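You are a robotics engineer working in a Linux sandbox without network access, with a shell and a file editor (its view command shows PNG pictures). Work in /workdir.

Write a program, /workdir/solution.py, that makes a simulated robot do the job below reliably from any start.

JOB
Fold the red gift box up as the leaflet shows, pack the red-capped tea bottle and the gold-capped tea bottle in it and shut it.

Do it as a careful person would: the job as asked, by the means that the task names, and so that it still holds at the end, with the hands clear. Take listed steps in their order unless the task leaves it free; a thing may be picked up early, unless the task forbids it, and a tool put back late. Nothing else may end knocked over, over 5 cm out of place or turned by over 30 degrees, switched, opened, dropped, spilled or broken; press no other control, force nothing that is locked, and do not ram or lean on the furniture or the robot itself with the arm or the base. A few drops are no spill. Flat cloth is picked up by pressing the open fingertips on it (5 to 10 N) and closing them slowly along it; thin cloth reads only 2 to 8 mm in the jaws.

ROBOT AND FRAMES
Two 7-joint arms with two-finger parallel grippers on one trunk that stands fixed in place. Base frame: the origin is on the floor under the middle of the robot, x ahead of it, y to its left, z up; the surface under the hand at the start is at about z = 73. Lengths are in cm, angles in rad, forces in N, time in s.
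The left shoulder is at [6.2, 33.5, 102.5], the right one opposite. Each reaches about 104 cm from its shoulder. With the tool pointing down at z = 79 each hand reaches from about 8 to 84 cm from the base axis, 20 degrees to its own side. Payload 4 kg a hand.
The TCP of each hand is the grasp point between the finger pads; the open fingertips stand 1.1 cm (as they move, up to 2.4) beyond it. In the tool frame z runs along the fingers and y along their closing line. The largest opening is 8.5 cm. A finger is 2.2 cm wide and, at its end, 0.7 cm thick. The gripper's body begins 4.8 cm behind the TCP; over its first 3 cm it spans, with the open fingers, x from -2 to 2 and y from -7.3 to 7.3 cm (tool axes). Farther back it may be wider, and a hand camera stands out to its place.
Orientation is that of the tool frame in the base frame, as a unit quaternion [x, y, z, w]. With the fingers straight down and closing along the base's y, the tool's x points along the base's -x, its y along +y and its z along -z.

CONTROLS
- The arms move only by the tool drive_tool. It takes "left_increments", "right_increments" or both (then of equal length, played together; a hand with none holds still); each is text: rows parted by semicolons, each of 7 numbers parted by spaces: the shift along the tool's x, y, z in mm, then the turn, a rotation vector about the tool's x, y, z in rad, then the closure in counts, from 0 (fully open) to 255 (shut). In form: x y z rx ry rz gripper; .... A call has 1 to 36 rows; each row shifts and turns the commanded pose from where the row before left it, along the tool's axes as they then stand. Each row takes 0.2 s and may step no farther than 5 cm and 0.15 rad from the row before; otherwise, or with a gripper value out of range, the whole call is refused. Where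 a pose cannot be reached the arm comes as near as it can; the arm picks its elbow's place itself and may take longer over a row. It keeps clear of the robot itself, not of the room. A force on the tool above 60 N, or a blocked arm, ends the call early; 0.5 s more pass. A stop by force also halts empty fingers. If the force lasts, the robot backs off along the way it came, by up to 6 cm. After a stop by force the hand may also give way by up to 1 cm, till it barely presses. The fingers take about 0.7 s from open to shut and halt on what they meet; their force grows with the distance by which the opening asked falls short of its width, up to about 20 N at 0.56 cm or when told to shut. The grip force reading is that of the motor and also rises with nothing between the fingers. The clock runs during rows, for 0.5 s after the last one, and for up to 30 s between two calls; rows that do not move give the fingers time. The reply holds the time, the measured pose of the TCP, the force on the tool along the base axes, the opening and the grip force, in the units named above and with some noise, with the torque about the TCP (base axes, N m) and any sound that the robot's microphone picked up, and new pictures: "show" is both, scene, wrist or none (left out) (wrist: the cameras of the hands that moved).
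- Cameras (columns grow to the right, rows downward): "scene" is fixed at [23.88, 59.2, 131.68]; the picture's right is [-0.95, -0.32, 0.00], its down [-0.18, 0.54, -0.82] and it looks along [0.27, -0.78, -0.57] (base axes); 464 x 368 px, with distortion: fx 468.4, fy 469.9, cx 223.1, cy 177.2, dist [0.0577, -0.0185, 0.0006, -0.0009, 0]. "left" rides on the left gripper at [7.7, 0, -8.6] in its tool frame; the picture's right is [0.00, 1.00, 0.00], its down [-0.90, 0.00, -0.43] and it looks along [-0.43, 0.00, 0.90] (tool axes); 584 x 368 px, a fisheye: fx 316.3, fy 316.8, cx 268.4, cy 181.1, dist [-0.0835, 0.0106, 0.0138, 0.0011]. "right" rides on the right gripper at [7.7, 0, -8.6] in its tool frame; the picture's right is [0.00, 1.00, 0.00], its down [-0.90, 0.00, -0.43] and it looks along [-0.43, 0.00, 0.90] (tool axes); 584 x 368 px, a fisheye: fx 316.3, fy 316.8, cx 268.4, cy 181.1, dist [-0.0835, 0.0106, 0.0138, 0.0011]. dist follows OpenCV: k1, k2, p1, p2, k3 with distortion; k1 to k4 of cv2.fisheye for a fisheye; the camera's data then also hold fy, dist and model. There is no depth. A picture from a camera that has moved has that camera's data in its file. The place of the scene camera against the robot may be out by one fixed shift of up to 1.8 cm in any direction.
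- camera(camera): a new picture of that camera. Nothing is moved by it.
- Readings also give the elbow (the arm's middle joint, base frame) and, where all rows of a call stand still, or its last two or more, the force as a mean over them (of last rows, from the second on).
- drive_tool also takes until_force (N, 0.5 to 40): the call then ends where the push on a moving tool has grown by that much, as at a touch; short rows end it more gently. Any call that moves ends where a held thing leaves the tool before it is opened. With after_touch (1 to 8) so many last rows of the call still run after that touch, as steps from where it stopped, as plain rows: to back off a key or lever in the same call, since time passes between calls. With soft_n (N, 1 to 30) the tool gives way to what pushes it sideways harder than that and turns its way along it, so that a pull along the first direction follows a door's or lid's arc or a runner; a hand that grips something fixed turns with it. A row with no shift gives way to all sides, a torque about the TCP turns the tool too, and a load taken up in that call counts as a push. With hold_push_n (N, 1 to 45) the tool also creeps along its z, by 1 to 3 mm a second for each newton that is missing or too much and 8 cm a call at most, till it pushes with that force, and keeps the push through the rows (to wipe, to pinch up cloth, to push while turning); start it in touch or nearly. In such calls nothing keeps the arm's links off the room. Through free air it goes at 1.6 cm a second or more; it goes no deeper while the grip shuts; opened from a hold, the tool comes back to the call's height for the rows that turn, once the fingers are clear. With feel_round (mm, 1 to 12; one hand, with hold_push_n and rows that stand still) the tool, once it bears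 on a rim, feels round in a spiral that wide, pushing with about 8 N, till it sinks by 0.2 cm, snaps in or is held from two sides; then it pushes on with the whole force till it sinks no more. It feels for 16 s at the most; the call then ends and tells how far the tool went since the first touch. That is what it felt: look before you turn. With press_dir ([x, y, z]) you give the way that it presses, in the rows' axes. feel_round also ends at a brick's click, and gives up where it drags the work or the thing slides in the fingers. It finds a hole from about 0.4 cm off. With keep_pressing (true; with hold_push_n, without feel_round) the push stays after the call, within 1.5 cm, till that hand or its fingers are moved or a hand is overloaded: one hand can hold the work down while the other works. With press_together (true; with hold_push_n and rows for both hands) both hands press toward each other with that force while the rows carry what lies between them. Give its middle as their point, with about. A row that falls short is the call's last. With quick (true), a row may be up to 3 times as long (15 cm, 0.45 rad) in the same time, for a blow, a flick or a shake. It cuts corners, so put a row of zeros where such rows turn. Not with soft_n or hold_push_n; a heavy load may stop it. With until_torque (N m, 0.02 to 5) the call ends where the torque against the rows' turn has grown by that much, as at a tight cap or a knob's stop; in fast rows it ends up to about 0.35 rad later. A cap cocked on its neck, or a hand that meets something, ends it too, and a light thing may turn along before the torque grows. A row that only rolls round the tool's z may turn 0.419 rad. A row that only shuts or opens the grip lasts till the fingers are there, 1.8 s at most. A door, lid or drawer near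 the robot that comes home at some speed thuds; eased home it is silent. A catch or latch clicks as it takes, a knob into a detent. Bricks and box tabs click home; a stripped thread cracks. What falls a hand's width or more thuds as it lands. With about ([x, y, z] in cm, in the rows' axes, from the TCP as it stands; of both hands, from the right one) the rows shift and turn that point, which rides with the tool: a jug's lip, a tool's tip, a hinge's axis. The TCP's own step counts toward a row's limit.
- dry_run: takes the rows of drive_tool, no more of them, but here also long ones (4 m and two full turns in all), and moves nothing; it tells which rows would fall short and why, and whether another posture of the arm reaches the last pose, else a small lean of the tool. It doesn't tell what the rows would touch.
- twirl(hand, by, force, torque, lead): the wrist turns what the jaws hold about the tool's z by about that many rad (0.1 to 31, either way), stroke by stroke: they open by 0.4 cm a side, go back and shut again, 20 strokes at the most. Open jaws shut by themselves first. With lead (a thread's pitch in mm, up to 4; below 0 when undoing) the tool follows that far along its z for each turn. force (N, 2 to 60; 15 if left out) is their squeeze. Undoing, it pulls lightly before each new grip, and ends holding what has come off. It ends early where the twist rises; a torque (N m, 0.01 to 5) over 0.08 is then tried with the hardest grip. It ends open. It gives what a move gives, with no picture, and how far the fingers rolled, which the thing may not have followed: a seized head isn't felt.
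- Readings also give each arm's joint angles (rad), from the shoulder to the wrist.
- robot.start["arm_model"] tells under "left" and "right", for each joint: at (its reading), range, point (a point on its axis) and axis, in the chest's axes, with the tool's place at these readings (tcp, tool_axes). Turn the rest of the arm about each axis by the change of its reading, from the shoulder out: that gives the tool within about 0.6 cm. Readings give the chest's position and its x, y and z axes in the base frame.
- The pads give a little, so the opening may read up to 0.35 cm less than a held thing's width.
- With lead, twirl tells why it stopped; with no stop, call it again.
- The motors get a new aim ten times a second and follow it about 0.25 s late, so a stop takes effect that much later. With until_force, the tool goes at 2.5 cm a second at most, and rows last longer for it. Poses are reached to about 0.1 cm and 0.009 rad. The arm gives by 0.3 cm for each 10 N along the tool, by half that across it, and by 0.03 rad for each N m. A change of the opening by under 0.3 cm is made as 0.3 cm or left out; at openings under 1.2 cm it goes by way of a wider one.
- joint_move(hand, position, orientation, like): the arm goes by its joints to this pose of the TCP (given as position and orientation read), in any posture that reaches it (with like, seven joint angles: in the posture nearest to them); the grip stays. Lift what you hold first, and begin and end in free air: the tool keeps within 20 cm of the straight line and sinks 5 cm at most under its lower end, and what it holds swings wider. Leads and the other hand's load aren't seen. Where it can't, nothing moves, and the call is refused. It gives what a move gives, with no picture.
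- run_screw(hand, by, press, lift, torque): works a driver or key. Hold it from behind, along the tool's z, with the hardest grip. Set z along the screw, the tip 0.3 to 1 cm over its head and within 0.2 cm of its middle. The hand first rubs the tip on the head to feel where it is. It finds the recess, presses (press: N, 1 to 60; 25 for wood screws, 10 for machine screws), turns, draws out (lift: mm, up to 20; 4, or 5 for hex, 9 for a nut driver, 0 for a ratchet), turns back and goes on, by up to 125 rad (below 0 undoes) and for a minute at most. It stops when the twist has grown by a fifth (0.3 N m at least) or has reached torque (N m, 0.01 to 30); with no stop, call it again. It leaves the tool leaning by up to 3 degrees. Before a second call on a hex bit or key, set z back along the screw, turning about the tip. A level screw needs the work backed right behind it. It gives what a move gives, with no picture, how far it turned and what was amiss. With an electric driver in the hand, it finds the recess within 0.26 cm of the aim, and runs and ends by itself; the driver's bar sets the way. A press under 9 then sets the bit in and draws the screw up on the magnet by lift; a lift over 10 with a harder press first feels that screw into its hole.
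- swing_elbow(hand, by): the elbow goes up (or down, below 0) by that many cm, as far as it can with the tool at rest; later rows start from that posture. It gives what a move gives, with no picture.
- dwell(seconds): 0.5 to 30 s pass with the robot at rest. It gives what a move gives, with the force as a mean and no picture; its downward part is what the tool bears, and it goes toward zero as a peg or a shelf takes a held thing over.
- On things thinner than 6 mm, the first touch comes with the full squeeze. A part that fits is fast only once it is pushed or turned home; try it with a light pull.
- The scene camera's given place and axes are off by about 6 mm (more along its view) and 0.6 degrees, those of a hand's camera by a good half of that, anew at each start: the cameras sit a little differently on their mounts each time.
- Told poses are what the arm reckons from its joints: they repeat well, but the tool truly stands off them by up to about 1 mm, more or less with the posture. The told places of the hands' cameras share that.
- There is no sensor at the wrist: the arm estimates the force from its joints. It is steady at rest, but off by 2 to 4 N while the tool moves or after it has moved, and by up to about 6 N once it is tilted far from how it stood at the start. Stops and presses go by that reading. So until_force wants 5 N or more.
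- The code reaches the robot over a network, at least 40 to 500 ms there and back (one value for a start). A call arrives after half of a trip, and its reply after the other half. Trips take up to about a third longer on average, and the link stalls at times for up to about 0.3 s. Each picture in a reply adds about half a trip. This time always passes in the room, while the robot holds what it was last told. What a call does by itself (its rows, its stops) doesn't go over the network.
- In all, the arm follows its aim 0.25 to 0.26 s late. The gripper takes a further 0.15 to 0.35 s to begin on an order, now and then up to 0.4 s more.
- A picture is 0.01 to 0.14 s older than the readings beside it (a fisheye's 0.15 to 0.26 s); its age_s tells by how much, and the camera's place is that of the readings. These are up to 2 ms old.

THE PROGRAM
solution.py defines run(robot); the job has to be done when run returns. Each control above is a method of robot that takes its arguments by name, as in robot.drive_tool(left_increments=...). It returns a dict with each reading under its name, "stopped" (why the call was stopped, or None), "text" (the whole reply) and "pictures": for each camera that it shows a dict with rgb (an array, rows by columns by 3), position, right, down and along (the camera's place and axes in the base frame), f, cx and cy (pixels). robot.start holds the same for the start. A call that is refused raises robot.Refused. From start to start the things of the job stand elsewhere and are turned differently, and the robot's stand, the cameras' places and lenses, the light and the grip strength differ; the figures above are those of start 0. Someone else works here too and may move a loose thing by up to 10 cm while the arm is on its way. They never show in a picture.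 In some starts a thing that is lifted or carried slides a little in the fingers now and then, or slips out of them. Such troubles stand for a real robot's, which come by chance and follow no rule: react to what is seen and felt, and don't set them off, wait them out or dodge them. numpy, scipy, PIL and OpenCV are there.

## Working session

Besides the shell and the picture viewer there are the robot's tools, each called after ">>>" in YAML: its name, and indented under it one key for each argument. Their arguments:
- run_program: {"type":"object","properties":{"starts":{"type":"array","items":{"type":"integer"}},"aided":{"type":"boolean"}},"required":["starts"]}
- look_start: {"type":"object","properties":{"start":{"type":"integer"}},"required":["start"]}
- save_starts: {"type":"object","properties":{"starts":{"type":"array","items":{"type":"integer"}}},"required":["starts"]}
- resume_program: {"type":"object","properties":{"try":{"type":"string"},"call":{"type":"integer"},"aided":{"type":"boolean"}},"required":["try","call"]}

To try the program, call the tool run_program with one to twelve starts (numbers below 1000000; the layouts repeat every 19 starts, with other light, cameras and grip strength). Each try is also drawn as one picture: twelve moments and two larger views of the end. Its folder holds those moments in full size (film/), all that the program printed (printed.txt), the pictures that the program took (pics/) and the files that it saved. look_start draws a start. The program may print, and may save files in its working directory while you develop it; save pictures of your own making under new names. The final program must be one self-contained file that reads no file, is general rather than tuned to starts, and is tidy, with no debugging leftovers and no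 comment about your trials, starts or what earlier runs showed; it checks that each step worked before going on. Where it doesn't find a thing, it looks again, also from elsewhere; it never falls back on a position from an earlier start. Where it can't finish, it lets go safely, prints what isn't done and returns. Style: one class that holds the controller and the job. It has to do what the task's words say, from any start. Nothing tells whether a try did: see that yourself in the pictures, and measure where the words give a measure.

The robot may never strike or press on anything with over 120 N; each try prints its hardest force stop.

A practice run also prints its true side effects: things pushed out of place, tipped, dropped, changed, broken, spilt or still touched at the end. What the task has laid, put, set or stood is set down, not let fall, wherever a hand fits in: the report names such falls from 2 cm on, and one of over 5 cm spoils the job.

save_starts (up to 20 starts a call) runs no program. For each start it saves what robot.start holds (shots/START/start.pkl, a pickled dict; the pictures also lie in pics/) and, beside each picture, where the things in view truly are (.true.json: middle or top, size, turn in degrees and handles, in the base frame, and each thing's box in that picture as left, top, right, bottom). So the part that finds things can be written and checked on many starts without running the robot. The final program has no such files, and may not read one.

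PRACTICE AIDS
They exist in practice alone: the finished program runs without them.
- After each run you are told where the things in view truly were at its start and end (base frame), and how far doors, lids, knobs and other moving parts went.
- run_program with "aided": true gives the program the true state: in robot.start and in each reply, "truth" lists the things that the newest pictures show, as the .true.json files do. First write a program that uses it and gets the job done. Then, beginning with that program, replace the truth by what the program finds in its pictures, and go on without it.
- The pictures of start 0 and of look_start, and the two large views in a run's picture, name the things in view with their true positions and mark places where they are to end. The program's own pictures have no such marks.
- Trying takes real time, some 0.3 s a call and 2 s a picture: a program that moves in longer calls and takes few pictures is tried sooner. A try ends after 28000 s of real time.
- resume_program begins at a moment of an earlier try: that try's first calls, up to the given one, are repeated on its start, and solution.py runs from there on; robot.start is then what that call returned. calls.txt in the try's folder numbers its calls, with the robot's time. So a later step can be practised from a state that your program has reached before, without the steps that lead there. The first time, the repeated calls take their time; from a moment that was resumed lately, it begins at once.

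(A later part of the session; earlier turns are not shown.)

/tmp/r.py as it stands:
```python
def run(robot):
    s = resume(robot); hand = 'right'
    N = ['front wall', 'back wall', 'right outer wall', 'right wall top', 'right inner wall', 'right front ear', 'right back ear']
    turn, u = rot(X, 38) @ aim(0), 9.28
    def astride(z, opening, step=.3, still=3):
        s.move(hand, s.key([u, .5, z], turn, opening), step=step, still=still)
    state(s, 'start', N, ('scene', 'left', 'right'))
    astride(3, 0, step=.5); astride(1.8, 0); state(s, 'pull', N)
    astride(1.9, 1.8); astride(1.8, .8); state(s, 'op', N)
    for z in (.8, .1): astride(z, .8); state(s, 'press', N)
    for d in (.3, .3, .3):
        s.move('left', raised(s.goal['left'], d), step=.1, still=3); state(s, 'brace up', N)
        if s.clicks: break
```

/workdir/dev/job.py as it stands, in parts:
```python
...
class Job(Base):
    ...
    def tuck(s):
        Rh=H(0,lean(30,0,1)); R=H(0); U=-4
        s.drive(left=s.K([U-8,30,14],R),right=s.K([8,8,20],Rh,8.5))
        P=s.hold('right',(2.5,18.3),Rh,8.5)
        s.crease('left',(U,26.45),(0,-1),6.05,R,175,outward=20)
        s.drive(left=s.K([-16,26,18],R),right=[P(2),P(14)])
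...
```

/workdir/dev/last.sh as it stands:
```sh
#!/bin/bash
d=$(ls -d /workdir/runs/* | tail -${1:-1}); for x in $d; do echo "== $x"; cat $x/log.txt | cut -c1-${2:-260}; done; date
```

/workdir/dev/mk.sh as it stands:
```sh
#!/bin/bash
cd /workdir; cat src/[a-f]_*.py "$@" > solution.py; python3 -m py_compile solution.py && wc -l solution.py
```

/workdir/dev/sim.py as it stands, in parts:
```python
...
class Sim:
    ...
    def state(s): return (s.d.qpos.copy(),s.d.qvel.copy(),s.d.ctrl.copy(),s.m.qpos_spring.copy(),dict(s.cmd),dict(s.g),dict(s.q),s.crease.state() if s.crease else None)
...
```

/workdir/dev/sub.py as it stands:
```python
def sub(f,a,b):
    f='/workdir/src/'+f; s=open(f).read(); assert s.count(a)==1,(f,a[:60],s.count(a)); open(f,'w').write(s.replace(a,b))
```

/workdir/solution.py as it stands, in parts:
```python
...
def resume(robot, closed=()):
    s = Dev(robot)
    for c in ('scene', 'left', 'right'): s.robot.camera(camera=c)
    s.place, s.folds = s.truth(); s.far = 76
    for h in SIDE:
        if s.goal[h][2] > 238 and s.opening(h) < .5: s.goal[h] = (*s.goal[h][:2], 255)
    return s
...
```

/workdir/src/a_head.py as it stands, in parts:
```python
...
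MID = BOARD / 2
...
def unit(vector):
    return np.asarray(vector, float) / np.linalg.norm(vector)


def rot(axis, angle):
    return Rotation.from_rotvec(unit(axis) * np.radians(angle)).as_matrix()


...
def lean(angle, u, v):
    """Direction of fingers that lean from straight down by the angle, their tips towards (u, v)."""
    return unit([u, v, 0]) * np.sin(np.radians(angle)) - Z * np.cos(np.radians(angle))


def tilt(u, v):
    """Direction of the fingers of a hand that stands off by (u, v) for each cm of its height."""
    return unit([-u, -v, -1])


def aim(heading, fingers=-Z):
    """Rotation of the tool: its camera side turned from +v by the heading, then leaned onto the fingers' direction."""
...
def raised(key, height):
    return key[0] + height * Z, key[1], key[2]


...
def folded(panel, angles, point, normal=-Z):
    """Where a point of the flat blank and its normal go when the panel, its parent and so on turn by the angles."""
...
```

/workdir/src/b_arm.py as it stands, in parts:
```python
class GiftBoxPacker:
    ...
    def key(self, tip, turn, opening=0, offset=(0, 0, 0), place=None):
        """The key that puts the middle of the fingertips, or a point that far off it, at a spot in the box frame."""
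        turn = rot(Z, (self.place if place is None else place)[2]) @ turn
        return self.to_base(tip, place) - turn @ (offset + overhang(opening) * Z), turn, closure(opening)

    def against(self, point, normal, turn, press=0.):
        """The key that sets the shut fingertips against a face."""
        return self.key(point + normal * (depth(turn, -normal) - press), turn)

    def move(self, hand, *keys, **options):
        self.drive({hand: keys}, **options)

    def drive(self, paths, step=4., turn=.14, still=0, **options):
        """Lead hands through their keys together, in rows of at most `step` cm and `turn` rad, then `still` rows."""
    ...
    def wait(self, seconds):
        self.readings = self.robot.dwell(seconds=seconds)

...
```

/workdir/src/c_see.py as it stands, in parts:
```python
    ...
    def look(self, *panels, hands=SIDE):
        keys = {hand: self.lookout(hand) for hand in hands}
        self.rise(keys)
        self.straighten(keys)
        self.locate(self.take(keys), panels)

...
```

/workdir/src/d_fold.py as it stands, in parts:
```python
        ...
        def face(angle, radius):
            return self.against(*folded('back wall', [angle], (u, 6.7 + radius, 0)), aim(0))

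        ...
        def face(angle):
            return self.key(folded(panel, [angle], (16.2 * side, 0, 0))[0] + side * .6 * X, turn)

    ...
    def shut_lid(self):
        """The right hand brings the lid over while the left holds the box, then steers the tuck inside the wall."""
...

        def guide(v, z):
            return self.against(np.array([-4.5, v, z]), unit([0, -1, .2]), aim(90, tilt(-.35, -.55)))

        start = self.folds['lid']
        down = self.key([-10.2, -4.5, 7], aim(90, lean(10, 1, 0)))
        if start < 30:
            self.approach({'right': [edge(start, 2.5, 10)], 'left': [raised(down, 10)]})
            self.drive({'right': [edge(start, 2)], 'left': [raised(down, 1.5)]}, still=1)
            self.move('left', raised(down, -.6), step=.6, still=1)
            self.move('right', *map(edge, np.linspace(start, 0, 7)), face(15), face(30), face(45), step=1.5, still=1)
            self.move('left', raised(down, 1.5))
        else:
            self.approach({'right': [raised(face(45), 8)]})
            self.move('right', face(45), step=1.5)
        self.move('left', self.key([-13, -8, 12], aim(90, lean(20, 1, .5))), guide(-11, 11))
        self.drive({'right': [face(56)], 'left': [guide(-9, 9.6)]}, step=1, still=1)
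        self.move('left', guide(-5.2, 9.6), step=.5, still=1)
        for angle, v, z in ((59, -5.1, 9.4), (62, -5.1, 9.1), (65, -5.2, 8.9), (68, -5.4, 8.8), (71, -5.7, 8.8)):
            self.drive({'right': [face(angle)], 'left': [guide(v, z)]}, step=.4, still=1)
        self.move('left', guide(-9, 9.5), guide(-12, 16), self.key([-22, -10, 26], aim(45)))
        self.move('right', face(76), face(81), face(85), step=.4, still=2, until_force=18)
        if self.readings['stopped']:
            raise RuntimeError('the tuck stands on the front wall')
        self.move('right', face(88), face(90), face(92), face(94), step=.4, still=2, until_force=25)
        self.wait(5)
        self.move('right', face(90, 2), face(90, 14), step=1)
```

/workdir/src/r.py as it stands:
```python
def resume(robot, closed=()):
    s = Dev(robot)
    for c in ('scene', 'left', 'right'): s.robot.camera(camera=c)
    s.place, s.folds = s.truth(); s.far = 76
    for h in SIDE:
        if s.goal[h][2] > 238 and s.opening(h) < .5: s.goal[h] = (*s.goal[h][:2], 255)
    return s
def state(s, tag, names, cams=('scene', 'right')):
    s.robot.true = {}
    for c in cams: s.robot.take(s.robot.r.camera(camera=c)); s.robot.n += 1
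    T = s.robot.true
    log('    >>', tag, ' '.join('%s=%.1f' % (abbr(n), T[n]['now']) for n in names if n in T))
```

>>> resume_program:
  try: "049_start14"
  call: 229
  aided: true

```text
start 14: the program crashed; ended at 652 s after 1 calls; force stops 0; side effects: gift box left front ear is still touched; gift box left back ear is still touched; gift box right side is still touched; gift box right inner is still touched; picture: runs/050_start14/film.png
truly, at the start (base frame, cm): red gift box middle [49.0, 5.0, 73.1], turned 148.0 degrees; red-capped tea bottle middle [53.8, 32.3, 80.3], turned -15.0 degrees; red gift box inside top [48.8, 4.6, 73.3], turned 148.0 degrees; gold-capped tea bottle middle [36.7, -30.5, 80.3], turned -108.0 degrees; red bottle cap middle [53.8, 32.3, 87.2], turned -15.0 degrees; red gift box right front ear middle [44.0, 20.0, 73.1], turned to -0.0 degrees (shut 90.0, open 0.0); red gift box front wall middle [54.4, 13.4, 73.1], turned to 0.0 degrees (shut 90.0, open 0.0); gold bottle cap middle [36.7, -30.5, 87.2], turned -108.0 degrees; red gift box right outer wall middle [38.1, 12.0, 73.1], turned to 0.0 degrees (shut 90.0, open 0.0); red gift box right wall top middle [35.0, 13.9, 73.1], turned to 0.0 degrees (shut 90.0, open 0.0); red gift box right inner wall middle [31.9, 15.9, 73.1], turned to 0.0 degrees (shut 90.0, open 0.0); red gift box left front ear middle [64.8, 6.8, 73.1], turned to -0.0 degrees (shut 90.0, open 0.0); red gift box lid middle [38.3, -11.9, 73.1], turned to 0.0 degrees (shut 90.0, open 0.0); red gift box left lid wing middle [47.6, -17.9, 73.1], turned to 0.0 degrees (shut 90.0, open 0.0); red gift box back wall middle [43.6, -3.5, 73.1], turned to -0.0 degrees (shut 90.0, open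 0.0); red gift box left back ear middle [54.1, -10.0, 73.1], turned to 0.0 degrees (shut 90.0, open 0.0)
truly, at the end (base frame, cm): red gift box middle [50.7, 0.0, 73.1], turned -89.0 degrees; red-capped tea bottle middle [63.0, 45.0, 80.3], turned -17.0 degrees; red gift box inside top [51.1, 0.0, 73.3], turned -89.0 degrees; gold-capped tea bottle middle [63.0, -45.2, 80.3], turned -108.0 degrees; red gift box right inner wall middle [50.9, -8.4, 77.2], turned to 132.1 degrees (shut 90.0, open 0.0); red gift box right wall top middle [50.9, -9.4, 80.1], turned to 33.0 degrees (shut 90.0, open 0.0); red gift box right outer wall middle [50.9, -9.6, 76.5], turned to 90.5 degrees (shut 90.0, open 0.0); red gift box right front ear middle [47.3, -9.4, 76.3], turned to 90.2 degrees (shut 90.0, open 0.0); red gift box right back ear middle [54.5, -9.2, 76.3], turned to 90.2 degrees (shut 90.0, open 0.0); red gift box left front ear middle [46.9, 9.6, 76.3], turned to 82.5 degrees (shut 90.0, open 0.0); red gift box left back ear middle [54.1, 9.6, 76.3], turned to 85.4 degrees (shut 90.0, open 0.0); red gift box left outer wall middle [50.4, 13.0, 73.2], turned to 0.1 degrees (shut 90.0, open 0.0); red gift box left wall top middle [50.4, 16.7, 73.2], turned to 0.0 degrees (shut 90.0, open 0.0); red gift box front wall middle [44.1, -0.1, 76.5], turned to 91.4 degrees (shut 90.0, open 0.0); red gift box back wall middle [57.3, 0.1, 76.5], turned to 91.4 degrees (shut 90.0, open 0.0); red gift box left lid wing middle [61.1, 8.6, 85.7], turned to 92.4 degrees (shut 90.0, open 0.0)
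truly, parts that move: red gift box right front ear turns from 90 (shut) to 0 (open) degrees: -0 at the start, -3 to 147.2 on the way, 90.2 at the end; red gift box front wall turns from 90 (shut) to 0 (open) degrees: 0 at the start, 0 to 136.1 on the way, 91.4 at the end; red gift box right outer wall turns from 90 (shut) to 0 (open) degrees: 0 at the start, 0 to 90.5 on the way, 90.5 at the end; red gift box right wall top turns from 90 (shut) to 0 (open) degrees: 0 at the start, 0 to 33 on the way, 33 at the end; red gift box right inner wall turns from 90 (shut) to 0 (open) degrees: 0 at the start, 0 to 154.6 on the way, 132.1 at the end; red gift box left front ear turns from 90 (shut) to 0 (open) degrees: -0 at the start, -3 to 150.9 on the way, 82.5 at the end; red gift box lid turns from 90 (shut) to 0 (open) degrees: 0 at the start, -92.6 to 9.7 on the way, -57.2 at the end; red gift box left lid wing turns from 90 (shut) to 0 (open) degrees: 0 at the start, 0 to 159.7 on the way, 92.4 at the end
Traceback (most recent call last):
  File "solution.py", line 889, in run
    s = resume(robot); hand = 'right'
  File "solution.py", line 878, in resume
    for c in ('scene', 'left', 'right'): s.robot.camera(camera=c)
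                                         ~~~~~~~~~~~~~~^^^^^^^^^^
  File "solution.py", line 848, in camera
    def camera(s, **kw): return s.call('camera', **kw)
                                ~~~~~~^^^^^^^^^^^^^^^^
  File "solution.py", line 841, in call
    log('[%d %.0fs] %s:%d' % (s.n, r['clock'], where.name, where.lineno), *parts, '|', s.changes())
                                   ~^^^^^^^^^
KeyError: 'clock'
```

```bash
cd /workdir; dev/last.sh 1 170
```

```text
== /workdir/runs/050_start14
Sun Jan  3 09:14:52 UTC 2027cat: /workdir/runs/050_start14/log.txt: No such file or directory
```

```bash
cd /workdir; sed -i "s/(s.n, r\['clock'\], where/(s.n, r.get('clock', 0), where/" src/z_dev.py; dev/mk.sh src/z_dev.py src/r.py /tmp/r.py
```

```text
900 solution.py
```

>>> resume_program:
  try: "049_start14"
  call: 229
  aided: true

```text
start 14: the program ran to its end; ended at 674 s after 29 calls; force stops 0; side effects: gift box left front ear is still touched; gift box left back ear is still touched; gift box right side is still touched; gift box right roll is still touched; gift box right inner is still touched; picture: runs/051_start14/film.png
truly, at the start (base frame, cm): red gift box middle [49.0, 5.0, 73.1], turned 148.0 degrees; red-capped tea bottle middle [53.8, 32.3, 80.3], turned -15.0 degrees; red gift box inside top [48.8, 4.6, 73.3], turned 148.0 degrees; gold-capped tea bottle middle [36.7, -30.5, 80.3], turned -108.0 degrees; red bottle cap middle [53.8, 32.3, 87.2], turned -15.0 degrees; red gift box right front ear middle [44.0, 20.0, 73.1], turned to -0.0 degrees (shut 90.0, open 0.0); red gift box front wall middle [54.4, 13.4, 73.1], turned to 0.0 degrees (shut 90.0, open 0.0); gold bottle cap middle [36.7, -30.5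, 87.2], turned -108.0 degrees; red gift box right outer wall middle [38.1, 12.0, 73.1], turned to 0.0 degrees (shut 90.0, open 0.0); red gift box right wall top middle [35.0, 13.9, 73.1], turned to 0.0 degrees (shut 90.0, open 0.0); red gift box right inner wall middle [31.9, 15.9, 73.1], turned to 0.0 degrees (shut 90.0, open 0.0); red gift box left front ear middle [64.8, 6.8, 73.1], turned to -0.0 degrees (shut 90.0, open 0.0); red gift box lid middle [38.3, -11.9, 73.1], turned to 0.0 degrees (shut 90.0, open 0.0); red gift box left lid wing middle [47.6, -17.9, 73.1], turned to 0.0 degrees (shut 90.0, open 0.0); red gift box back wall middle [43.6, -3.5, 73.1], turned to -0.0 degrees (shut 90.0, open 0.0); red gift box left back ear middle [54.1, -10.0, 73.1], turned to 0.0 degrees (shut 90.0, open 0.0)
truly, at the end (base frame, cm): red gift box middle [50.8, 0.0, 73.1], turned -88.0 degrees; red-capped tea bottle middle [63.0, 45.0, 80.3], turned -17.0 degrees; red gift box inside top [51.2, 0.0, 73.3], turned -88.0 degrees; gold-capped tea bottle middle [63.0, -45.2, 80.3], turned -108.0 degrees; red gift box right inner wall middle [51.1, -9.0, 76.8], turned to 110.1 degrees (shut 90.0, open 0.0); red gift box right outer wall middle [51.1, -9.7, 76.5], turned to 89.9 degrees (shut 90.0, open 0.0); red gift box right wall top middle [51.1, -9.3, 80.0], turned to 70.0 degrees (shut 90.0, open 0.0); red gift box left front ear middle [46.8, 9.9, 76.3], turned to 74.9 degrees (shut 90.0, open 0.0); red gift box left back ear middle [54.2, 9.6, 76.3], turned to 84.4 degrees (shut 90.0, open 0.0); red gift box left outer wall middle [50.4, 13.0, 73.2], turned to 0.1 degrees (shut 90.0, open 0.0); red gift box left wall top middle [50.3, 16.6, 73.2], turned to 0.0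 degrees (shut 90.0, open 0.0); red gift box front wall middle [44.2, -0.2, 76.5], turned to 91.2 degrees (shut 90.0, open 0.0); red gift box back wall middle [57.4, 0.1, 76.5], turned to 91.2 degrees (shut 90.0, open 0.0); red gift box left lid wing middle [61.2, 8.7, 85.7], turned to 92.4 degrees (shut 90.0, open 0.0); red gift box left inner wall middle [50.2, 20.3, 73.2], turned to -0.0 degrees (shut 90.0, open 0.0); red gift box right lid wing middle [61.7, -8.2, 85.7], turned to 91.2 degrees (shut 90.0, open 0.0)
truly, parts that move: red gift box right front ear turns from 90 (shut) to 0 (open) degrees: -0 at the start, -0 to -0 on the way, -0 at the end; red gift box front wall turns from 90 (shut) to 0 (open) degrees: 0 at the start, 0 to 91.4 on the way, 91.2 at the end; red gift box right outer wall turns from 90 (shut) to 0 (open) degrees: 0 at the start, 0 to 90.5 on the way, 89.9 at the end; red gift box right wall top turns from 90 (shut) to 0 (open) degrees: 0 at the start, 0 to 70 on the way, 70 at the end; red gift box right inner wall turns from 90 (shut) to 0 (open) degrees: 0 at the start, 0 to 133 on the way, 110.1 at the end; red gift box left front ear turns from 90 (shut) to 0 (open) degrees: -0 at the start, -0 to 82.5 on the way, 74.9 at the end; red gift box lid turns from 90 (shut) to 0 (open) degrees: 0 at the start, 0 to 0 on the way, 0 at the end; red gift box left lid wing turns from 90 (shut) to 0 (open) degrees: 0 at the start, 0 to 92.4 on the way, 92.4 at the end
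```

```bash
cd /workdir; dev/last.sh 1 170
```

```text
== /workdir/runs/051_start14
[1 0s] resume:878 | @50.7,0.0,-89 Lbear=85 Lfear=82 Lwing=92 Rin=132 Rout=90 Rtop=32 Rwing=91 bwall=91 fwall=91 gol@63.0,-45.2,80.3 red@63.0,45.0,80.3
   ! taken
[2 0s] resume:878 | 
   ! taken
[3 0s] resume:878 | Rtop=35
   ! taken
    >> start fwall=91.4 bwall=91.4 Rout=90.4 Rtop=36.4 Rin=130.1
[7 655s] run:895 R(9.2 0.5 3.3) F(-5 -3 10) o0.93 | @50.8,0.0,-88 Rin=123 Rtop=56
[8 657s] run:895 R(9.2 0.5 3.2) F(-0 -10 33) o0.93 | Rin=121 Rtop=59
    >> pull fwall=91.3 bwall=91.3 Rout=90.4 Rtop=58.8 Rin=120.7
[11 659s] run:896 R(9.3 0.4 2.1) F(-2 -5 10) o1.80 | Rin=113 Rtop=63
[12 661s] run:896 R(9.2 0.4 2.1) F(-4 -3 12) o0.96 | Rin=116
    >> op fwall=91.3 bwall=91.3 Rout=90.3 Rtop=63.8 Rin=116.0
[15 663s] run:897 R(9.2 0.5 2.0) F(-1 -7 29) o0.96 | Lfear=81 Rin=112 Rtop=68
    >> press fwall=91.3 bwall=91.3 Rout=90.1 Rtop=67.7 Rin=112.2
[18 666s] run:897 R(9.2 0.5 2.0) F(1 -10 42) o0.96 | Rin=111 Rtop=69
    >> press fwall=91.3 bwall=91.3 Rout=90.0 Rtop=69.3 Rin=110.7
[21 668s] run:899 L(-7.0 -0.1 6.9) F(1 -2 14) o6.27 J7=3.06 | 
    >> brace up fwall=91.2 bwall=91.2 Rout=90.0 Rtop=69.8 Rin=110.2
[24 671s] run:899 L(-7.1 -0.1 6.9) F(1 -3 10) o6.27 J7=3.06 | Lbear=84 Lfear=77
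    >> brace up fwall=91.2 bwall=91.2 Rout=89.9 Rtop=69.9 Rin=110.1
[27 673s] run:899 L(-7.1 -0.3 6.9) F(1 -5 6) o6.27 J7=3.06 | Lfear=75
    >> brace up fwall=91.2 bwall=91.2 Rout=89.9 Rtop=70.0 Rin=110.1
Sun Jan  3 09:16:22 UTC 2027
```

```bash
cd /workdir; cat > /tmp/r.py <<'E'
def run(robot):
    s = resume(robot); hand = 'right'
    N = ['front wall', 'back wall', 'right outer wall', 'right wall top', 'right inner wall', 'right front ear', 'right back ear']
    turn, u = rot(X, 38) @ aim(0), 9.28
    def astride(z, opening, step=.3, still=3):
        s.move(hand, s.key([u, .5, z], turn, opening), step=step, still=still)
    astride(3, 0, step=.5); astride(2.2, 0); state(s, 'pull', N)
    s.move('left', raised(s.goal['left'], 4.5), step=1.5); state(s, 'brace off', N)
    astride(2, 1.8); state(s, 'wide', N); astride(1.9, .8); state(s, 'op', N)
    for z in (1.4, 1, .6, .1, -.4):
        astride(z, .8); state(s, 'press', N)
        if s.clicks > 1: break
    astride(2, .8); astride(2.8, 4); s.wait(3); state(s, 'open', N)
E
dev/mk.sh src/z_dev.py src/r.py /tmp/r.py
```

```text
900 solution.py
```

>>> resume_program:
  try: "049_start14"
  call: 229
  aided: true

```text
start 14: the program ran to its end; ended at 685 s after 37 calls; force stops 0; side effects: none; picture: runs/052_start14/film.png
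truly, at the start (base frame, cm): red gift box middle [49.0, 5.0, 73.1], turned 148.0 degrees; red-capped tea bottle middle [53.8, 32.3, 80.3], turned -15.0 degrees; red gift box inside top [48.8, 4.6, 73.3], turned 148.0 degrees; gold-capped tea bottle middle [36.7, -30.5, 80.3], turned -108.0 degrees; red bottle cap middle [53.8, 32.3, 87.2], turned -15.0 degrees; red gift box right front ear middle [44.0, 20.0, 73.1], turned to -0.0 degrees (shut 90.0, open 0.0); red gift box front wall middle [54.4, 13.4, 73.1], turned to 0.0 degrees (shut 90.0, open 0.0); gold bottle cap middle [36.7, -30.5, 87.2], turned -108.0 degrees; red gift box right outer wall middle [38.1, 12.0, 73.1], turned to 0.0 degrees (shut 90.0, open 0.0); red gift box right wall top middle [35.0, 13.9, 73.1], turned to 0.0 degrees (shut 90.0, open 0.0); red gift box right inner wall middle [31.9, 15.9, 73.1], turned to 0.0 degrees (shut 90.0, open 0.0); red gift box left front ear middle [64.8, 6.8, 73.1], turned to -0.0 degrees (shut 90.0, open 0.0); red gift box lid middle [38.3, -11.9, 73.1], turned to 0.0 degrees (shut 90.0, open 0.0); red gift box left lid wing middle [47.6, -17.9, 73.1], turned to 0.0 degrees (shut 90.0, open 0.0); red gift box back wall middle [43.6, -3.5, 73.1], turned to -0.0 degrees (shut 90.0, open 0.0); red gift box left back ear middle [54.1, -10.0, 73.1], turned to 0.0 degrees (shut 90.0, open 0.0)
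truly, at the end (base frame, cm): red gift box middle [50.6, -0.1, 73.2], turned -88.0 degrees; red-capped tea bottle middle [63.0, 45.0, 80.3], turned -17.0 degrees; red gift box inside top [51.0, -0.1, 73.3], turned -88.0 degrees; gold-capped tea bottle middle [63.0, -45.2, 80.3], turned -108.0 degrees; red gift box right inner wall middle [51.0, -9.0, 76.6], turned to 92.4 degrees (shut 90.0, open 0.0); red gift box right outer wall middle [51.0, -9.7, 76.5], turned to 89.6 degrees (shut 90.0, open 0.0); red gift box right wall top middle [51.0, -9.4, 79.9], turned to 86.9 degrees (shut 90.0, open 0.0); red gift box left back ear middle [54.1, 9.8, 76.5], turned to 82.0 degrees (shut 90.0, open 0.0); red gift box left front ear middle [46.3, 9.7, 76.5], turned to 77.7 degrees (shut 90.0, open 0.0); red gift box front wall middle [43.8, -0.4, 76.5], turned to 87.8 degrees (shut 90.0, open 0.0); red gift box left outer wall middle [50.1, 12.9, 73.2], turned to -0.0 degrees (shut 90.0, open 0.0); red gift box left lid wing middle [61.5, 8.8, 85.5], turned to 92.4 degrees (shut 90.0, open 0.0); red gift box back wall middle [57.5, 0.2, 76.5], turned to 87.5 degrees (shut 90.0, open 0.0); red gift box left wall top middle [49.9, 16.6, 73.2], turned to 0.1 degrees (shut 90.0, open 0.0); red gift box right lid wing middle [62.3, -8.0, 85.5], turned to 91.2 degrees (shut 90.0, open 0.0); red gift box lid middle [63.1, 0.4, 83.3], turned to -55.2 degrees (shut 90.0, open 0.0)
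truly, parts that move: red gift box right front ear turns from 90 (shut) to 0 (open) degrees: -0 at the start, -0 to -0 on the way, -0 at the end; red gift box front wall turns from 90 (shut) to 0 (open) degrees: 0 at the start, 0 to 91.4 on the way, 87.8 at the end; red gift box right outer wall turns from 90 (shut) to 0 (open) degrees: 0 at the start, 0 to 90.5 on the way, 89.6 at the end; red gift box right wall top turns from 90 (shut) to 0 (open) degrees: 0 at the start, 0 to 88.1 on the way, 86.9 at the end; red gift box right inner wall turns from 90 (shut) to 0 (open) degrees: 0 at the start, 0 to 133 on the way, 92.4 at the end; red gift box left front ear turns from 90 (shut) to 0 (open) degrees: -0 at the start, -0 to 82.5 on the way, 77.7 at the end; red gift box lid turns from 90 (shut) to 0 (open) degrees: 0 at the start, -56.9 to 0 on the way, -55.2 at the end; red gift box left lid wing turns from 90 (shut) to 0 (open) degrees: 0 at the start, 0 to 92.4 on the way, 92.4 at the end
```

```bash
cd /workdir; dev/last.sh 1 170 | grep -v taken
```

```text
== /workdir/runs/052_start14
[1 0s] resume:878 | @50.7,0.0,-89 Lbear=85 Lfear=82 Lwing=92 Rin=132 Rout=90 Rtop=32 Rwing=91 bwall=91 fwall=91 gol@63.0,-45.2,80.3 red@63.0,45.0,80.3
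[2 0s] resume:878 | 
[3 0s] resume:878 | Rtop=35
[4 654s] run:894 R(9.2 0.4 3.3) F(-3 -4 11) o0.93 | Rin=124 Rtop=56
[5 656s] run:894 R(9.2 0.4 3.2) F(-1 -7 26) o0.93 | Rin=121 Rtop=58
    >> pull fwall=91.3 bwall=91.3 Rout=90.4 Rtop=58.5 Rin=121.0
[8 659s] run:895 L(-7.2 -0.0 10.3) F(-0 -4 2) o6.33 J7=3.00 | Lbear=82 Lfear=78 lid=-57
    >> brace off fwall=91.3 bwall=91.3 Rout=90.4 Rtop=59.2 Rin=120.4
[11 661s] run:896 R(9.5 0.7 2.2) F(-1 -1 11) o1.80 | @51.0,-0.5,-88 Rin=116 bwall=83 fwall=84
    >> wide fwall=84.3 bwall=82.9 Rout=90.0 Rtop=57.0 Rin=116.1 Rbear=89.6
[14 663s] run:896 R(9.6 0.6 2.1) F(0 -0 11) o1.05 | @50.9,-0.4,-88 t1 Rbear=90 Rin=120
    >> op fwall=83.8 bwall=83.0 Rout=90.4 Rtop=58.9 Rin=119.9 Rbear=90.0
[17 665s] run:898 R(9.6 0.7 2.1) F(1 -3 21) o0.99 | @51.0,-0.4,-88 Rtop=60
    >> press fwall=83.8 bwall=83.1 Rout=90.4 Rtop=59.9 Rin=119.2 Rbear=90.0
[20 668s] run:898 R(9.6 0.7 2.1) F(2 -4 27) o0.99 | Rin=118
    >> press fwall=83.8 bwall=83.2 Rout=90.3 Rtop=61.1 Rin=118.4 Rbear=90.0
[23 670s] run:898 R(9.6 0.7 2.0) F(4 -4 34) o0.99 | Rin=114 Rtop=66
    >> press fwall=83.4 bwall=83.4 Rout=90.1 Rtop=66.6 Rin=113.2 Rbear=89.7
[26 672s] run:898 R(9.5 0.8 2.0) F(5 -6 43) o0.99 | Rin=107 Rtop=73
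    >> press fwall=83.8 bwall=83.8 Rout=90.0 Rtop=73.9 Rin=106.2 Rbear=89.7
[29 674s] run:898 R(9.5 0.8 1.9) F(7 -7 50) o0.99 | Rin=98 Rtop=82 bwall=86 fwall=87
   ! heard: click, click
    >> press fwall=87.7 bwall=87.3 Rout=89.9 Rtop=84.6 Rin=95.8 Rbear=89.6
[32 676s] run:900 R(9.6 0.8 1.8) F(-0 2 3) o1.05 | Rin=93 Rtop=88 bwall=87
   ! stopped in row 1 (right hand): the held thing left the tool; the commanded pose is now the measured one
[33 679s] run:900 R(9.3 0.6 2.0) F(1 4 3) o1.05 | @50.8,-0.1,-87 t1
[34 681s] run:900 R(9.2 0.5 2.7) F(-0 2 -0) o4.05 | @50.6,-0.1,-88 lid=-55
[35 684s] run:900 | 
    >> open fwall=87.8 bwall=87.5 Rout=89.6 Rtop=86.9 Rin=92.4
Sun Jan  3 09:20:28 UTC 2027
```

```bash
cd /workdir; python3 - <<'E'
import sys; sys.path.insert(0,'dev')
from sub import sub
sub('d_fold.py','''        self.move('left', self.key([-13, -8, 12], aim(90, lean(20, 1, .5))), guide(-11, 11))
        self.drive({'right': [face(56)], 'left': [guide(-9, 9.6)]}, step=1, still=1)
        self.move('left', guide(-5.2, 9.6), step=.5, still=1)
''','''        first = min(self.folds['tuck'], 95) - 5
        self.move('left', self.key([-14, -9, 15], aim(90, lean(20, 1, .5))))
        self.drive({'right': [face(56)], 'left': [tuck(first, 3.5)]}, step=2, still=1)
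        self.move('left', *map(tuck, np.linspace(first, 105, 6)), guide(-5.2, 9.6), step=.6, still=1)
''')
sub('d_fold.py','''        def guide(v, z):
            return self.against(np.array([-4.5, v, z]), unit([0, -1, .2]), aim(90, tilt(-.35, -.55)))

        start = self.folds['lid']
''','''        def tuck(angle, gap=0.):
            return self.against(*folded('tuck', [angle, 54, 90], (-4.5, 31.4, 0)), guiding, -gap)

        def guide(v, z):
            return self.against(np.array([-4.5, v, z]), unit([0, -1, .2]), guiding)

        start, guiding = self.folds['lid'], aim(90, tilt(-.35, -.55))
''')
E
cat > /tmp/r.py <<'E'
def run(robot):
    s = resume(robot); s.look()
    N = ['front wall', 'back wall', 'lid', 'tuck', 'left wing']
    L, T = s.folds['lid'], s.folds['tuck']
    def pinch(t, opening, back=2.6):
        turn = rot(X, L + t)
        return s.key(folded('lid', [L, 90], (2, 26.45, MID))[0] + back * turn[:, 2], turn @ aim(-90), opening)
    s.move('right', pinch(T, 4, 12), pinch(T, 4), still=1); s.move('right', pinch(T, 0))
    s.move('right', *[pinch(t, 0) for t in np.linspace(T, 25, 8)], step=1, turn=.08); s.wait(4)
    s.move('right', pinch(55, 0), turn=.08); s.move('right', pinch(55, 4)); s.move('right', pinch(55, 4, 10)); s.look(); state(s, 'unbent', N, ('right',))
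    s.shut_lid(); state(s, 'shut', N, ('right',)); s.wait(20); state(s, 'later', N, ('right',))
E
dev/mk.sh src/z_dev.py src/r.py /tmp/r.py
```

```text
902 solution.py
```

>>> resume_program:
  try: "045_start5"
  call: 276
  aided: true

```text
start 5: the program crashed; ended at 756 s after 10 calls; force stops 0; side effects: gift box flap is still touched; picture: runs/053_start5/film.png
truly, at the start (base frame, cm): red gift box middle [44.6, -0.3, 73.1], turned -62.0 degrees; red-capped tea bottle middle [37.5, 29.9, 80.3], turned -120.0 degrees; red gift box inside top [45.0, -0.1, 73.3], turned -62.0 degrees; gold-capped tea bottle middle [44.8, -33.6, 80.3], turned 114.0 degrees; gold bottle cap middle [44.8, -33.6, 87.2], turned 114.0 degrees; red bottle cap middle [37.5, 29.9, 87.2], turned -120.0 degrees; red gift box right inner wall middle [54.2, -18.2, 73.1], turned to 0.0 degrees (shut 90.0, open 0.0); red gift box right wall top middle [52.5, -15.0, 73.1], turned to 0.0 degrees (shut 90.0, open 0.0); red gift box left back ear middle [47.5, 15.2, 73.1], turned to 0.0 degrees (shut 90.0, open 0.0); red gift box left lid wing middle [57.0, 18.9, 73.1], turned to 0.0 degrees (shut 90.0, open 0.0); red gift box right outer wall middle [50.8, -11.8, 73.1], turned to 0.0 degrees (shut 90.0, open 0.0); red gift box right front ear middle [41.7, -15.9, 73.1], turned to -0.0 degrees (shut 90.0, open 0.0); red gift box back wall middle [53.5, 4.4, 73.1], turned to -0.0 degrees (shut 90.0, open 0.0); red gift box lid middle [62.2, 9.1, 73.1], turned to -0.0 degrees (shut 90.0, open 0.0); red gift box left outer wall middle [38.4, 11.1, 73.1], turned to 0.0 degrees (shut 90.0, open 0.0); red gift box left wall top middle [36.7, 14.4, 73.1], turned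 to 0.0 degrees (shut 90.0, open 0.0)
truly, at the end (base frame, cm): red gift box middle [50.9, -0.5, 73.2], turned -91.0 degrees; red-capped tea bottle middle [60.1, 43.1, 80.3], turned -120.0 degrees; red gift box inside top [51.3, -0.5, 73.3], turned -91.0 degrees; gold-capped tea bottle middle [59.9, -43.1, 80.3], turned 114.0 degrees; red gift box tuck flap middle [68.7, -0.9, 89.8], turned to 55.8 degrees (shut 90.0, open 0.0); red gift box lid middle [63.1, -0.7, 83.4], turned to -58.4 degrees (shut 90.0, open 0.0); red gift box right lid wing middle [61.7, -9.1, 85.5], turned to 93.9 degrees (shut 90.0, open 0.0); red gift box left lid wing middle [62.0, 7.6, 85.6], turned to 93.0 degrees (shut 90.0, open 0.0); red gift box back wall middle [57.6, -0.6, 76.6], turned to 90.4 degrees (shut 90.0, open 0.0); red gift box right back ear middle [54.4, -9.9, 76.4], turned to 89.6 degrees (shut 90.0, open 0.0); gift box leaflet middle [89.5, -1.0, 86.3], turned -89.0 degrees; red gift box right wall top middle [50.7, -9.8, 79.9], turned to 89.7 degrees (shut 90.0, open 0.0); red gift box left wall top middle [51.1, 8.8, 79.9], turned to 90.7 degrees (shut 90.0, open 0.0); red gift box right inner wall middle [50.8, -9.5, 76.6], turned to 89.7 degrees (shut 90.0, open 0.0); red gift box right outer wall middle [50.7, -10.2, 76.5], turned to 89.6 degrees (shut 90.0, open 0.0); red gift box left inner wall middle [51.1, 8.4, 76.6], turned to 88.7 degrees (shut 90.0, open 0.0)
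truly, parts that move: red gift box right inner wall turns from 90 (shut) to 0 (open) degrees: 0 at the start, 0 to 89.7 on the way, 89.7 at the end; red gift box right wall top turns from 90 (shut) to 0 (open) degrees: 0 at the start, 0 to 89.7 on the way, 89.7 at the end; red gift box left back ear turns from 90 (shut) to 0 (open) degrees: 0 at the start, 0 to 0 on the way, 0 at the end; red gift box left lid wing turns from 90 (shut) to 0 (open) degrees: 0 at the start, 0 to 93 on the way, 93 at the end; red gift box right outer wall turns from 90 (shut) to 0 (open) degrees: 0 at the start, 0 to 89.6 on the way, 89.6 at the end; red gift box right front ear turns from 90 (shut) to 0 (open) degrees: -0 at the start, -0 to 89.6 on the way, 89.6 at the end; red gift box back wall turns from 90 (shut) to 0 (open) degrees: -0 at the start, -0 to 90.4 on the way, 90.4 at the end; red gift box lid turns from 90 (shut) to 0 (open) degrees: -0 at the start, -58.4 to -0 on the way, -58.4 at the end
Traceback (most recent call last):
  File "solution.py", line 900, in run
    s.move('right', *[pinch(t, 0) for t in np.linspace(T, 25, 8)], step=1, turn=.08); s.wait(4)
    ~~~~~~^^^^^^^^^^^^^^^^^^^^^^^^^^^^^^^^^^^^^^^^^^^^^^^^^^^^^^^^^^^^^^^^^^^^^^^^^^
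  File "solution.py", line 190, in move
    self.drive({hand: keys}, **options)
    ~~~~~~~~~~^^^^^^^^^^^^^^^^^^^^^^^^^
  File "solution.py", line 204, in drive
    self.play({hand: keys[1:] + keys[-1:] * still for hand, keys in rows.items()}, **options)
    ~~~~~~~~~^^^^^^^^^^^^^^^^^^^^^^^^^^^^^^^^^^^^^^^^^^^^^^^^^^^^^^^^^^^^^^^^^^^^^^^^^^^^^^^^
  File "solution.py", line 226, in play
    raise RuntimeError('a pose was out of reach')
RuntimeError: a pose was out of reach
```

```bash
cd /workdir; dev/last.sh 1 170 | grep -v -E 'taken|straighten|rise'
```

```text
== /workdir/runs/053_start5
[1 0s] resume:882 | @50.8,-0.5,-91 Lfear=90 Lin=89 Lout=90 Ltop=91 Rbear=90 Rfear=90 Rin=90 Rout=90 Rtop=90 Rwing=94 gol@59.9,-43.1,80.3 lid=-58 red@60.1,43.1,80.3 tuck=9
[2 0s] resume:882 | 
[3 0s] resume:882 | 
[7 747s] take:290 L(-17.2 -4.8 31.5) F(2 -1 -1) R(17.7 3.0 32.4) F(1 0 -0) | 
[8 751s] run:899 R(2.0 16.1 15.7) F(2 -0 0) o4.00 | bwall=90
[9 752s] run:899 R(2.0 16.1 15.7) F(2 0 -0) o0.28 | 
[10 756s] run:900 R(2.1 17.9 16.2) F(-0 2 -0) o0.28 J6=1.85 | tuck=56
   ! right hand out of reach, approached as far as the arm can: row 14 (row 14: joint 4 at its end (1 is at the shoulder); short by 0.4 cm and 0.052 rad)
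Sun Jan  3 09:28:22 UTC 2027
```

```bash
cd /workdir; ls; ls src dev; wc -l src/*; cat dev/mk.sh; cat src/a_head.py
```

```text
__pycache__
dev
pics
runs
shots
solution.py
src
start0
dev:
cam.py
crease.py
e1.py
job.py
job_v1.py
kin.py
last.sh
lay.py
lib0.py
mk.sh
mont.py
post.py
r.py
sim.py
smoke.py
st_back.pkl
sub.py
t1.py
t2.py
t3.py

src:
a_head.py
b_arm.py
c_see.py
d_fold.py
e_bottle.py
f_job.py
r.py
z_dev.py
  147 src/a_head.py
  128 src/b_arm.py
   43 src/c_see.py
  349 src/d_fold.py
   68 src/e_bottle.py
   68 src/f_job.py
   12 src/r.py
   76 src/z_dev.py
  891 total
#!/bin/bash
cd /workdir; cat src/[a-f]_*.py "$@" > solution.py; python3 -m py_compile solution.py && wc -l solution.py
"""Fold the red gift box, pack the two tea bottles in it and shut it.

Lengths are in cm and angles in degrees. Work on the box is planned in the box frame: its origin lies on the table
under the middle of the box's bottom, u runs to the right along the front wall, v towards the lid and z up.
A key is a goal for one hand: (place of the TCP, rotation of the tool, closure), in the base frame.
"""
import re

import cv2
import numpy as np
from scipy.optimize import least_squares
from scipy.spatial.transform import Rotation

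X, Y, Z = np.eye(3)
SIDE = {'left': -1, 'right': 1}                 # each hand works the end of the box that has its name
OTHER = {'left': 'right', 'right': 'left'}
TABLE = 73.
PLATFORM = 17.5                                 # the card has to stay ahead of the robot's platform
SHOULDER = {'left': (6.2, 33.5), 'right': (6.2, -33.5)}
POSTURE = [-.2, .4, -.4, 1.5, .15, 1.3, -.5]    # elbow up, wrist not flipped
CAMERA = np.array([7.7, 0, -8.6])               # in the tool frame
OPEN = 8.5
BOARD = .28
MID = BOARD / 2
CAP_HEIGHT, CAP_WIDTH, BOTTLE_HEIGHT, BOTTLE_RADIUS = 14.2, 4., 15., 2.85


def unit(vector):
    return np.asarray(vector, float) / np.linalg.norm(vector)


def rot(axis, angle):
    return Rotation.from_rotvec(unit(axis) * np.radians(angle)).as_matrix()


def wrap(angle):
    return (angle + 180) % 360 - 180


def lean(angle, u, v):
    """Direction of fingers that lean from straight down by the angle, their tips towards (u, v)."""
    return unit([u, v, 0]) * np.sin(np.radians(angle)) - Z * np.cos(np.radians(angle))


def tilt(u, v):
    """Direction of the fingers of a hand that stands off by (u, v) for each cm of its height."""
    return unit([-u, -v, -1])


def aim(heading, fingers=-Z):
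    """Rotation of the tool: its camera side turned from +v by the heading, then leaned onto the fingers' direction."""
    upright = rot(Z, heading) @ np.column_stack([Y, X, -Z])
    axis = np.cross(-Z, fingers)
    if np.linalg.norm(axis) < 1e-9:
        return upright
    return rot(axis, np.degrees(np.arccos(-unit(fingers)[2]))) @ upright


def between(hand, start, end, share):
    """The key part of the way from one to another. The wrist rolls the way that avoids its stop."""
    middle = 30 * SIDE[hand] - 90
    headings = []
    for _, turn, _ in (start, end):
        x = aim(0, turn[:, 2]).T @ turn[:, 0]
        headings.append(middle + wrap(np.degrees(np.arctan2(-x[1], x[0])) - middle))
    weights = np.array([1 - share, share])
    return weights @ [start[0], end[0]], aim(weights @ headings, weights @ [start[1][:, 2], end[1][:, 2]]), end[2]


def closure(opening):
    return int(np.clip(round(255 * (1 - opening / OPEN)), 0, 255))


def overhang(opening):
    """How far the fingertips stand beyond the TCP."""
    return np.sqrt(5.75 ** 2 - (opening / 2 - .56) ** 2) - 3.3


def depth(turn, direction, opening=0):
    """How far the corners of the fingertips reach beyond their middle in a direction."""
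    corners = np.array([[1.1, opening / 2 + .72, 0], [.7, opening / 2 + 1.3, -.55]])
    along = turn.T @ direction
    return max(corners @ [abs(along[0]), abs(along[1]), along[2]])


def raised(key, height):
    return key[0] + height * Z, key[1], key[2]


def lifted(key, height):
    """The key, raised if need be to a height over the table."""
    return raised(key, max(0., TABLE + height - key[0][2]))


def gripping(key, opening=0):
    return key[0], key[1], closure(opening)


def viewpoint(eye, target, heading=-90):
    """The key that puts the hand's camera at the eye and the target where the fingers don't hide it."""
    turn = aim(heading, unit(np.subtract(target, eye))) @ rot(Y, 14.4)
    return eye - turn @ CAMERA, turn, closure(0)


def make_panels():
    """The flat blank, as name: (parent, point on the hinge, hinge axis, outline)."""
    def whole(half):
        return half + [(-u, v) for u, v in half[::-1]]

    panels = {
        'bottom': (None, (0, 0), X, whole([(9.62, -6.7), (9.62, 6.7)])),
        'front wall': ('bottom', (0, -6.7), -X, whole([(9.3, -13.35), (9.3, -6.7)])),
        'back wall': ('bottom', (0, 6.7), X, whole([(9.3, 6.7), (9.3, 13.4)])),
        'lid': ('back wall', (0, 13.4), X, whole([(8.5, 13.4), (8.5, 26.45)])),
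        'tuck': ('lid', (0, 26.45), X, whole([(7.95, 26.45), (7.95, 31.2), (7.5, 32.1), (6.6, 32.5)]))}
    ear = [(9.3, 7.05), (15.2, 7.1), (15.5, 7.4), (15.5, 11.6), (13.3, 13), (9.3, 13.2)]
    for end, side in SIDE.items():
        for name, parent, outline in (
                ('outer wall', 'bottom', [(9.62, -6.75), (16.33, -6.75), (16.33, 6.75), (9.62, 6.75)]),
                ('wall top', end + ' outer wall', [(16.33, -6.4), (17.02, -6.4), (17.02, 6.4), (16.33, 6.4)]),
                ('inner wall', end + ' wall top', [(17.02, -6.4), (23.55, -6.1), (23.55, 6.1), (17.02, 6.4)]),
                ('back ear', 'back wall', ear),
                ('front ear', 'front wall', [(u, -v) for u, v in ear]),
                ('wing', 'lid', [(8.5, 13.7), (10, 14.1), (12.4, 16.4), (14.1, 19.2), (14.1, 23.8), (8.5, 25.9)])):
            outline = [(side * u, v) for u, v in outline]
            panels[f'{end} {name}'] = (parent, outline[0], -side * Y, outline)
    return {name: (parent, np.array([*pivot, MID]), axis, np.array([(u, v, MID) for u, v in outline]))
            for name, (parent, pivot, axis, outline) in panels.items()}


PANELS = make_panels()


def swing(pivot, axis, angle, point, normal=-Z):
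    """A point and a normal, turned about a hinge."""
    turn = rot(axis, angle)
    return pivot + turn @ np.subtract(point, pivot), turn @ normal


def folded(panel, angles, point, normal=-Z):
    """Where a point of the flat blank and its normal go when the panel, its parent and so on turn by the angles."""
    for angle in angles:
        panel, pivot, axis, _ = PANELS[panel]
        point, normal = swing(pivot, axis, angle, point, normal)
    return point, normal
```

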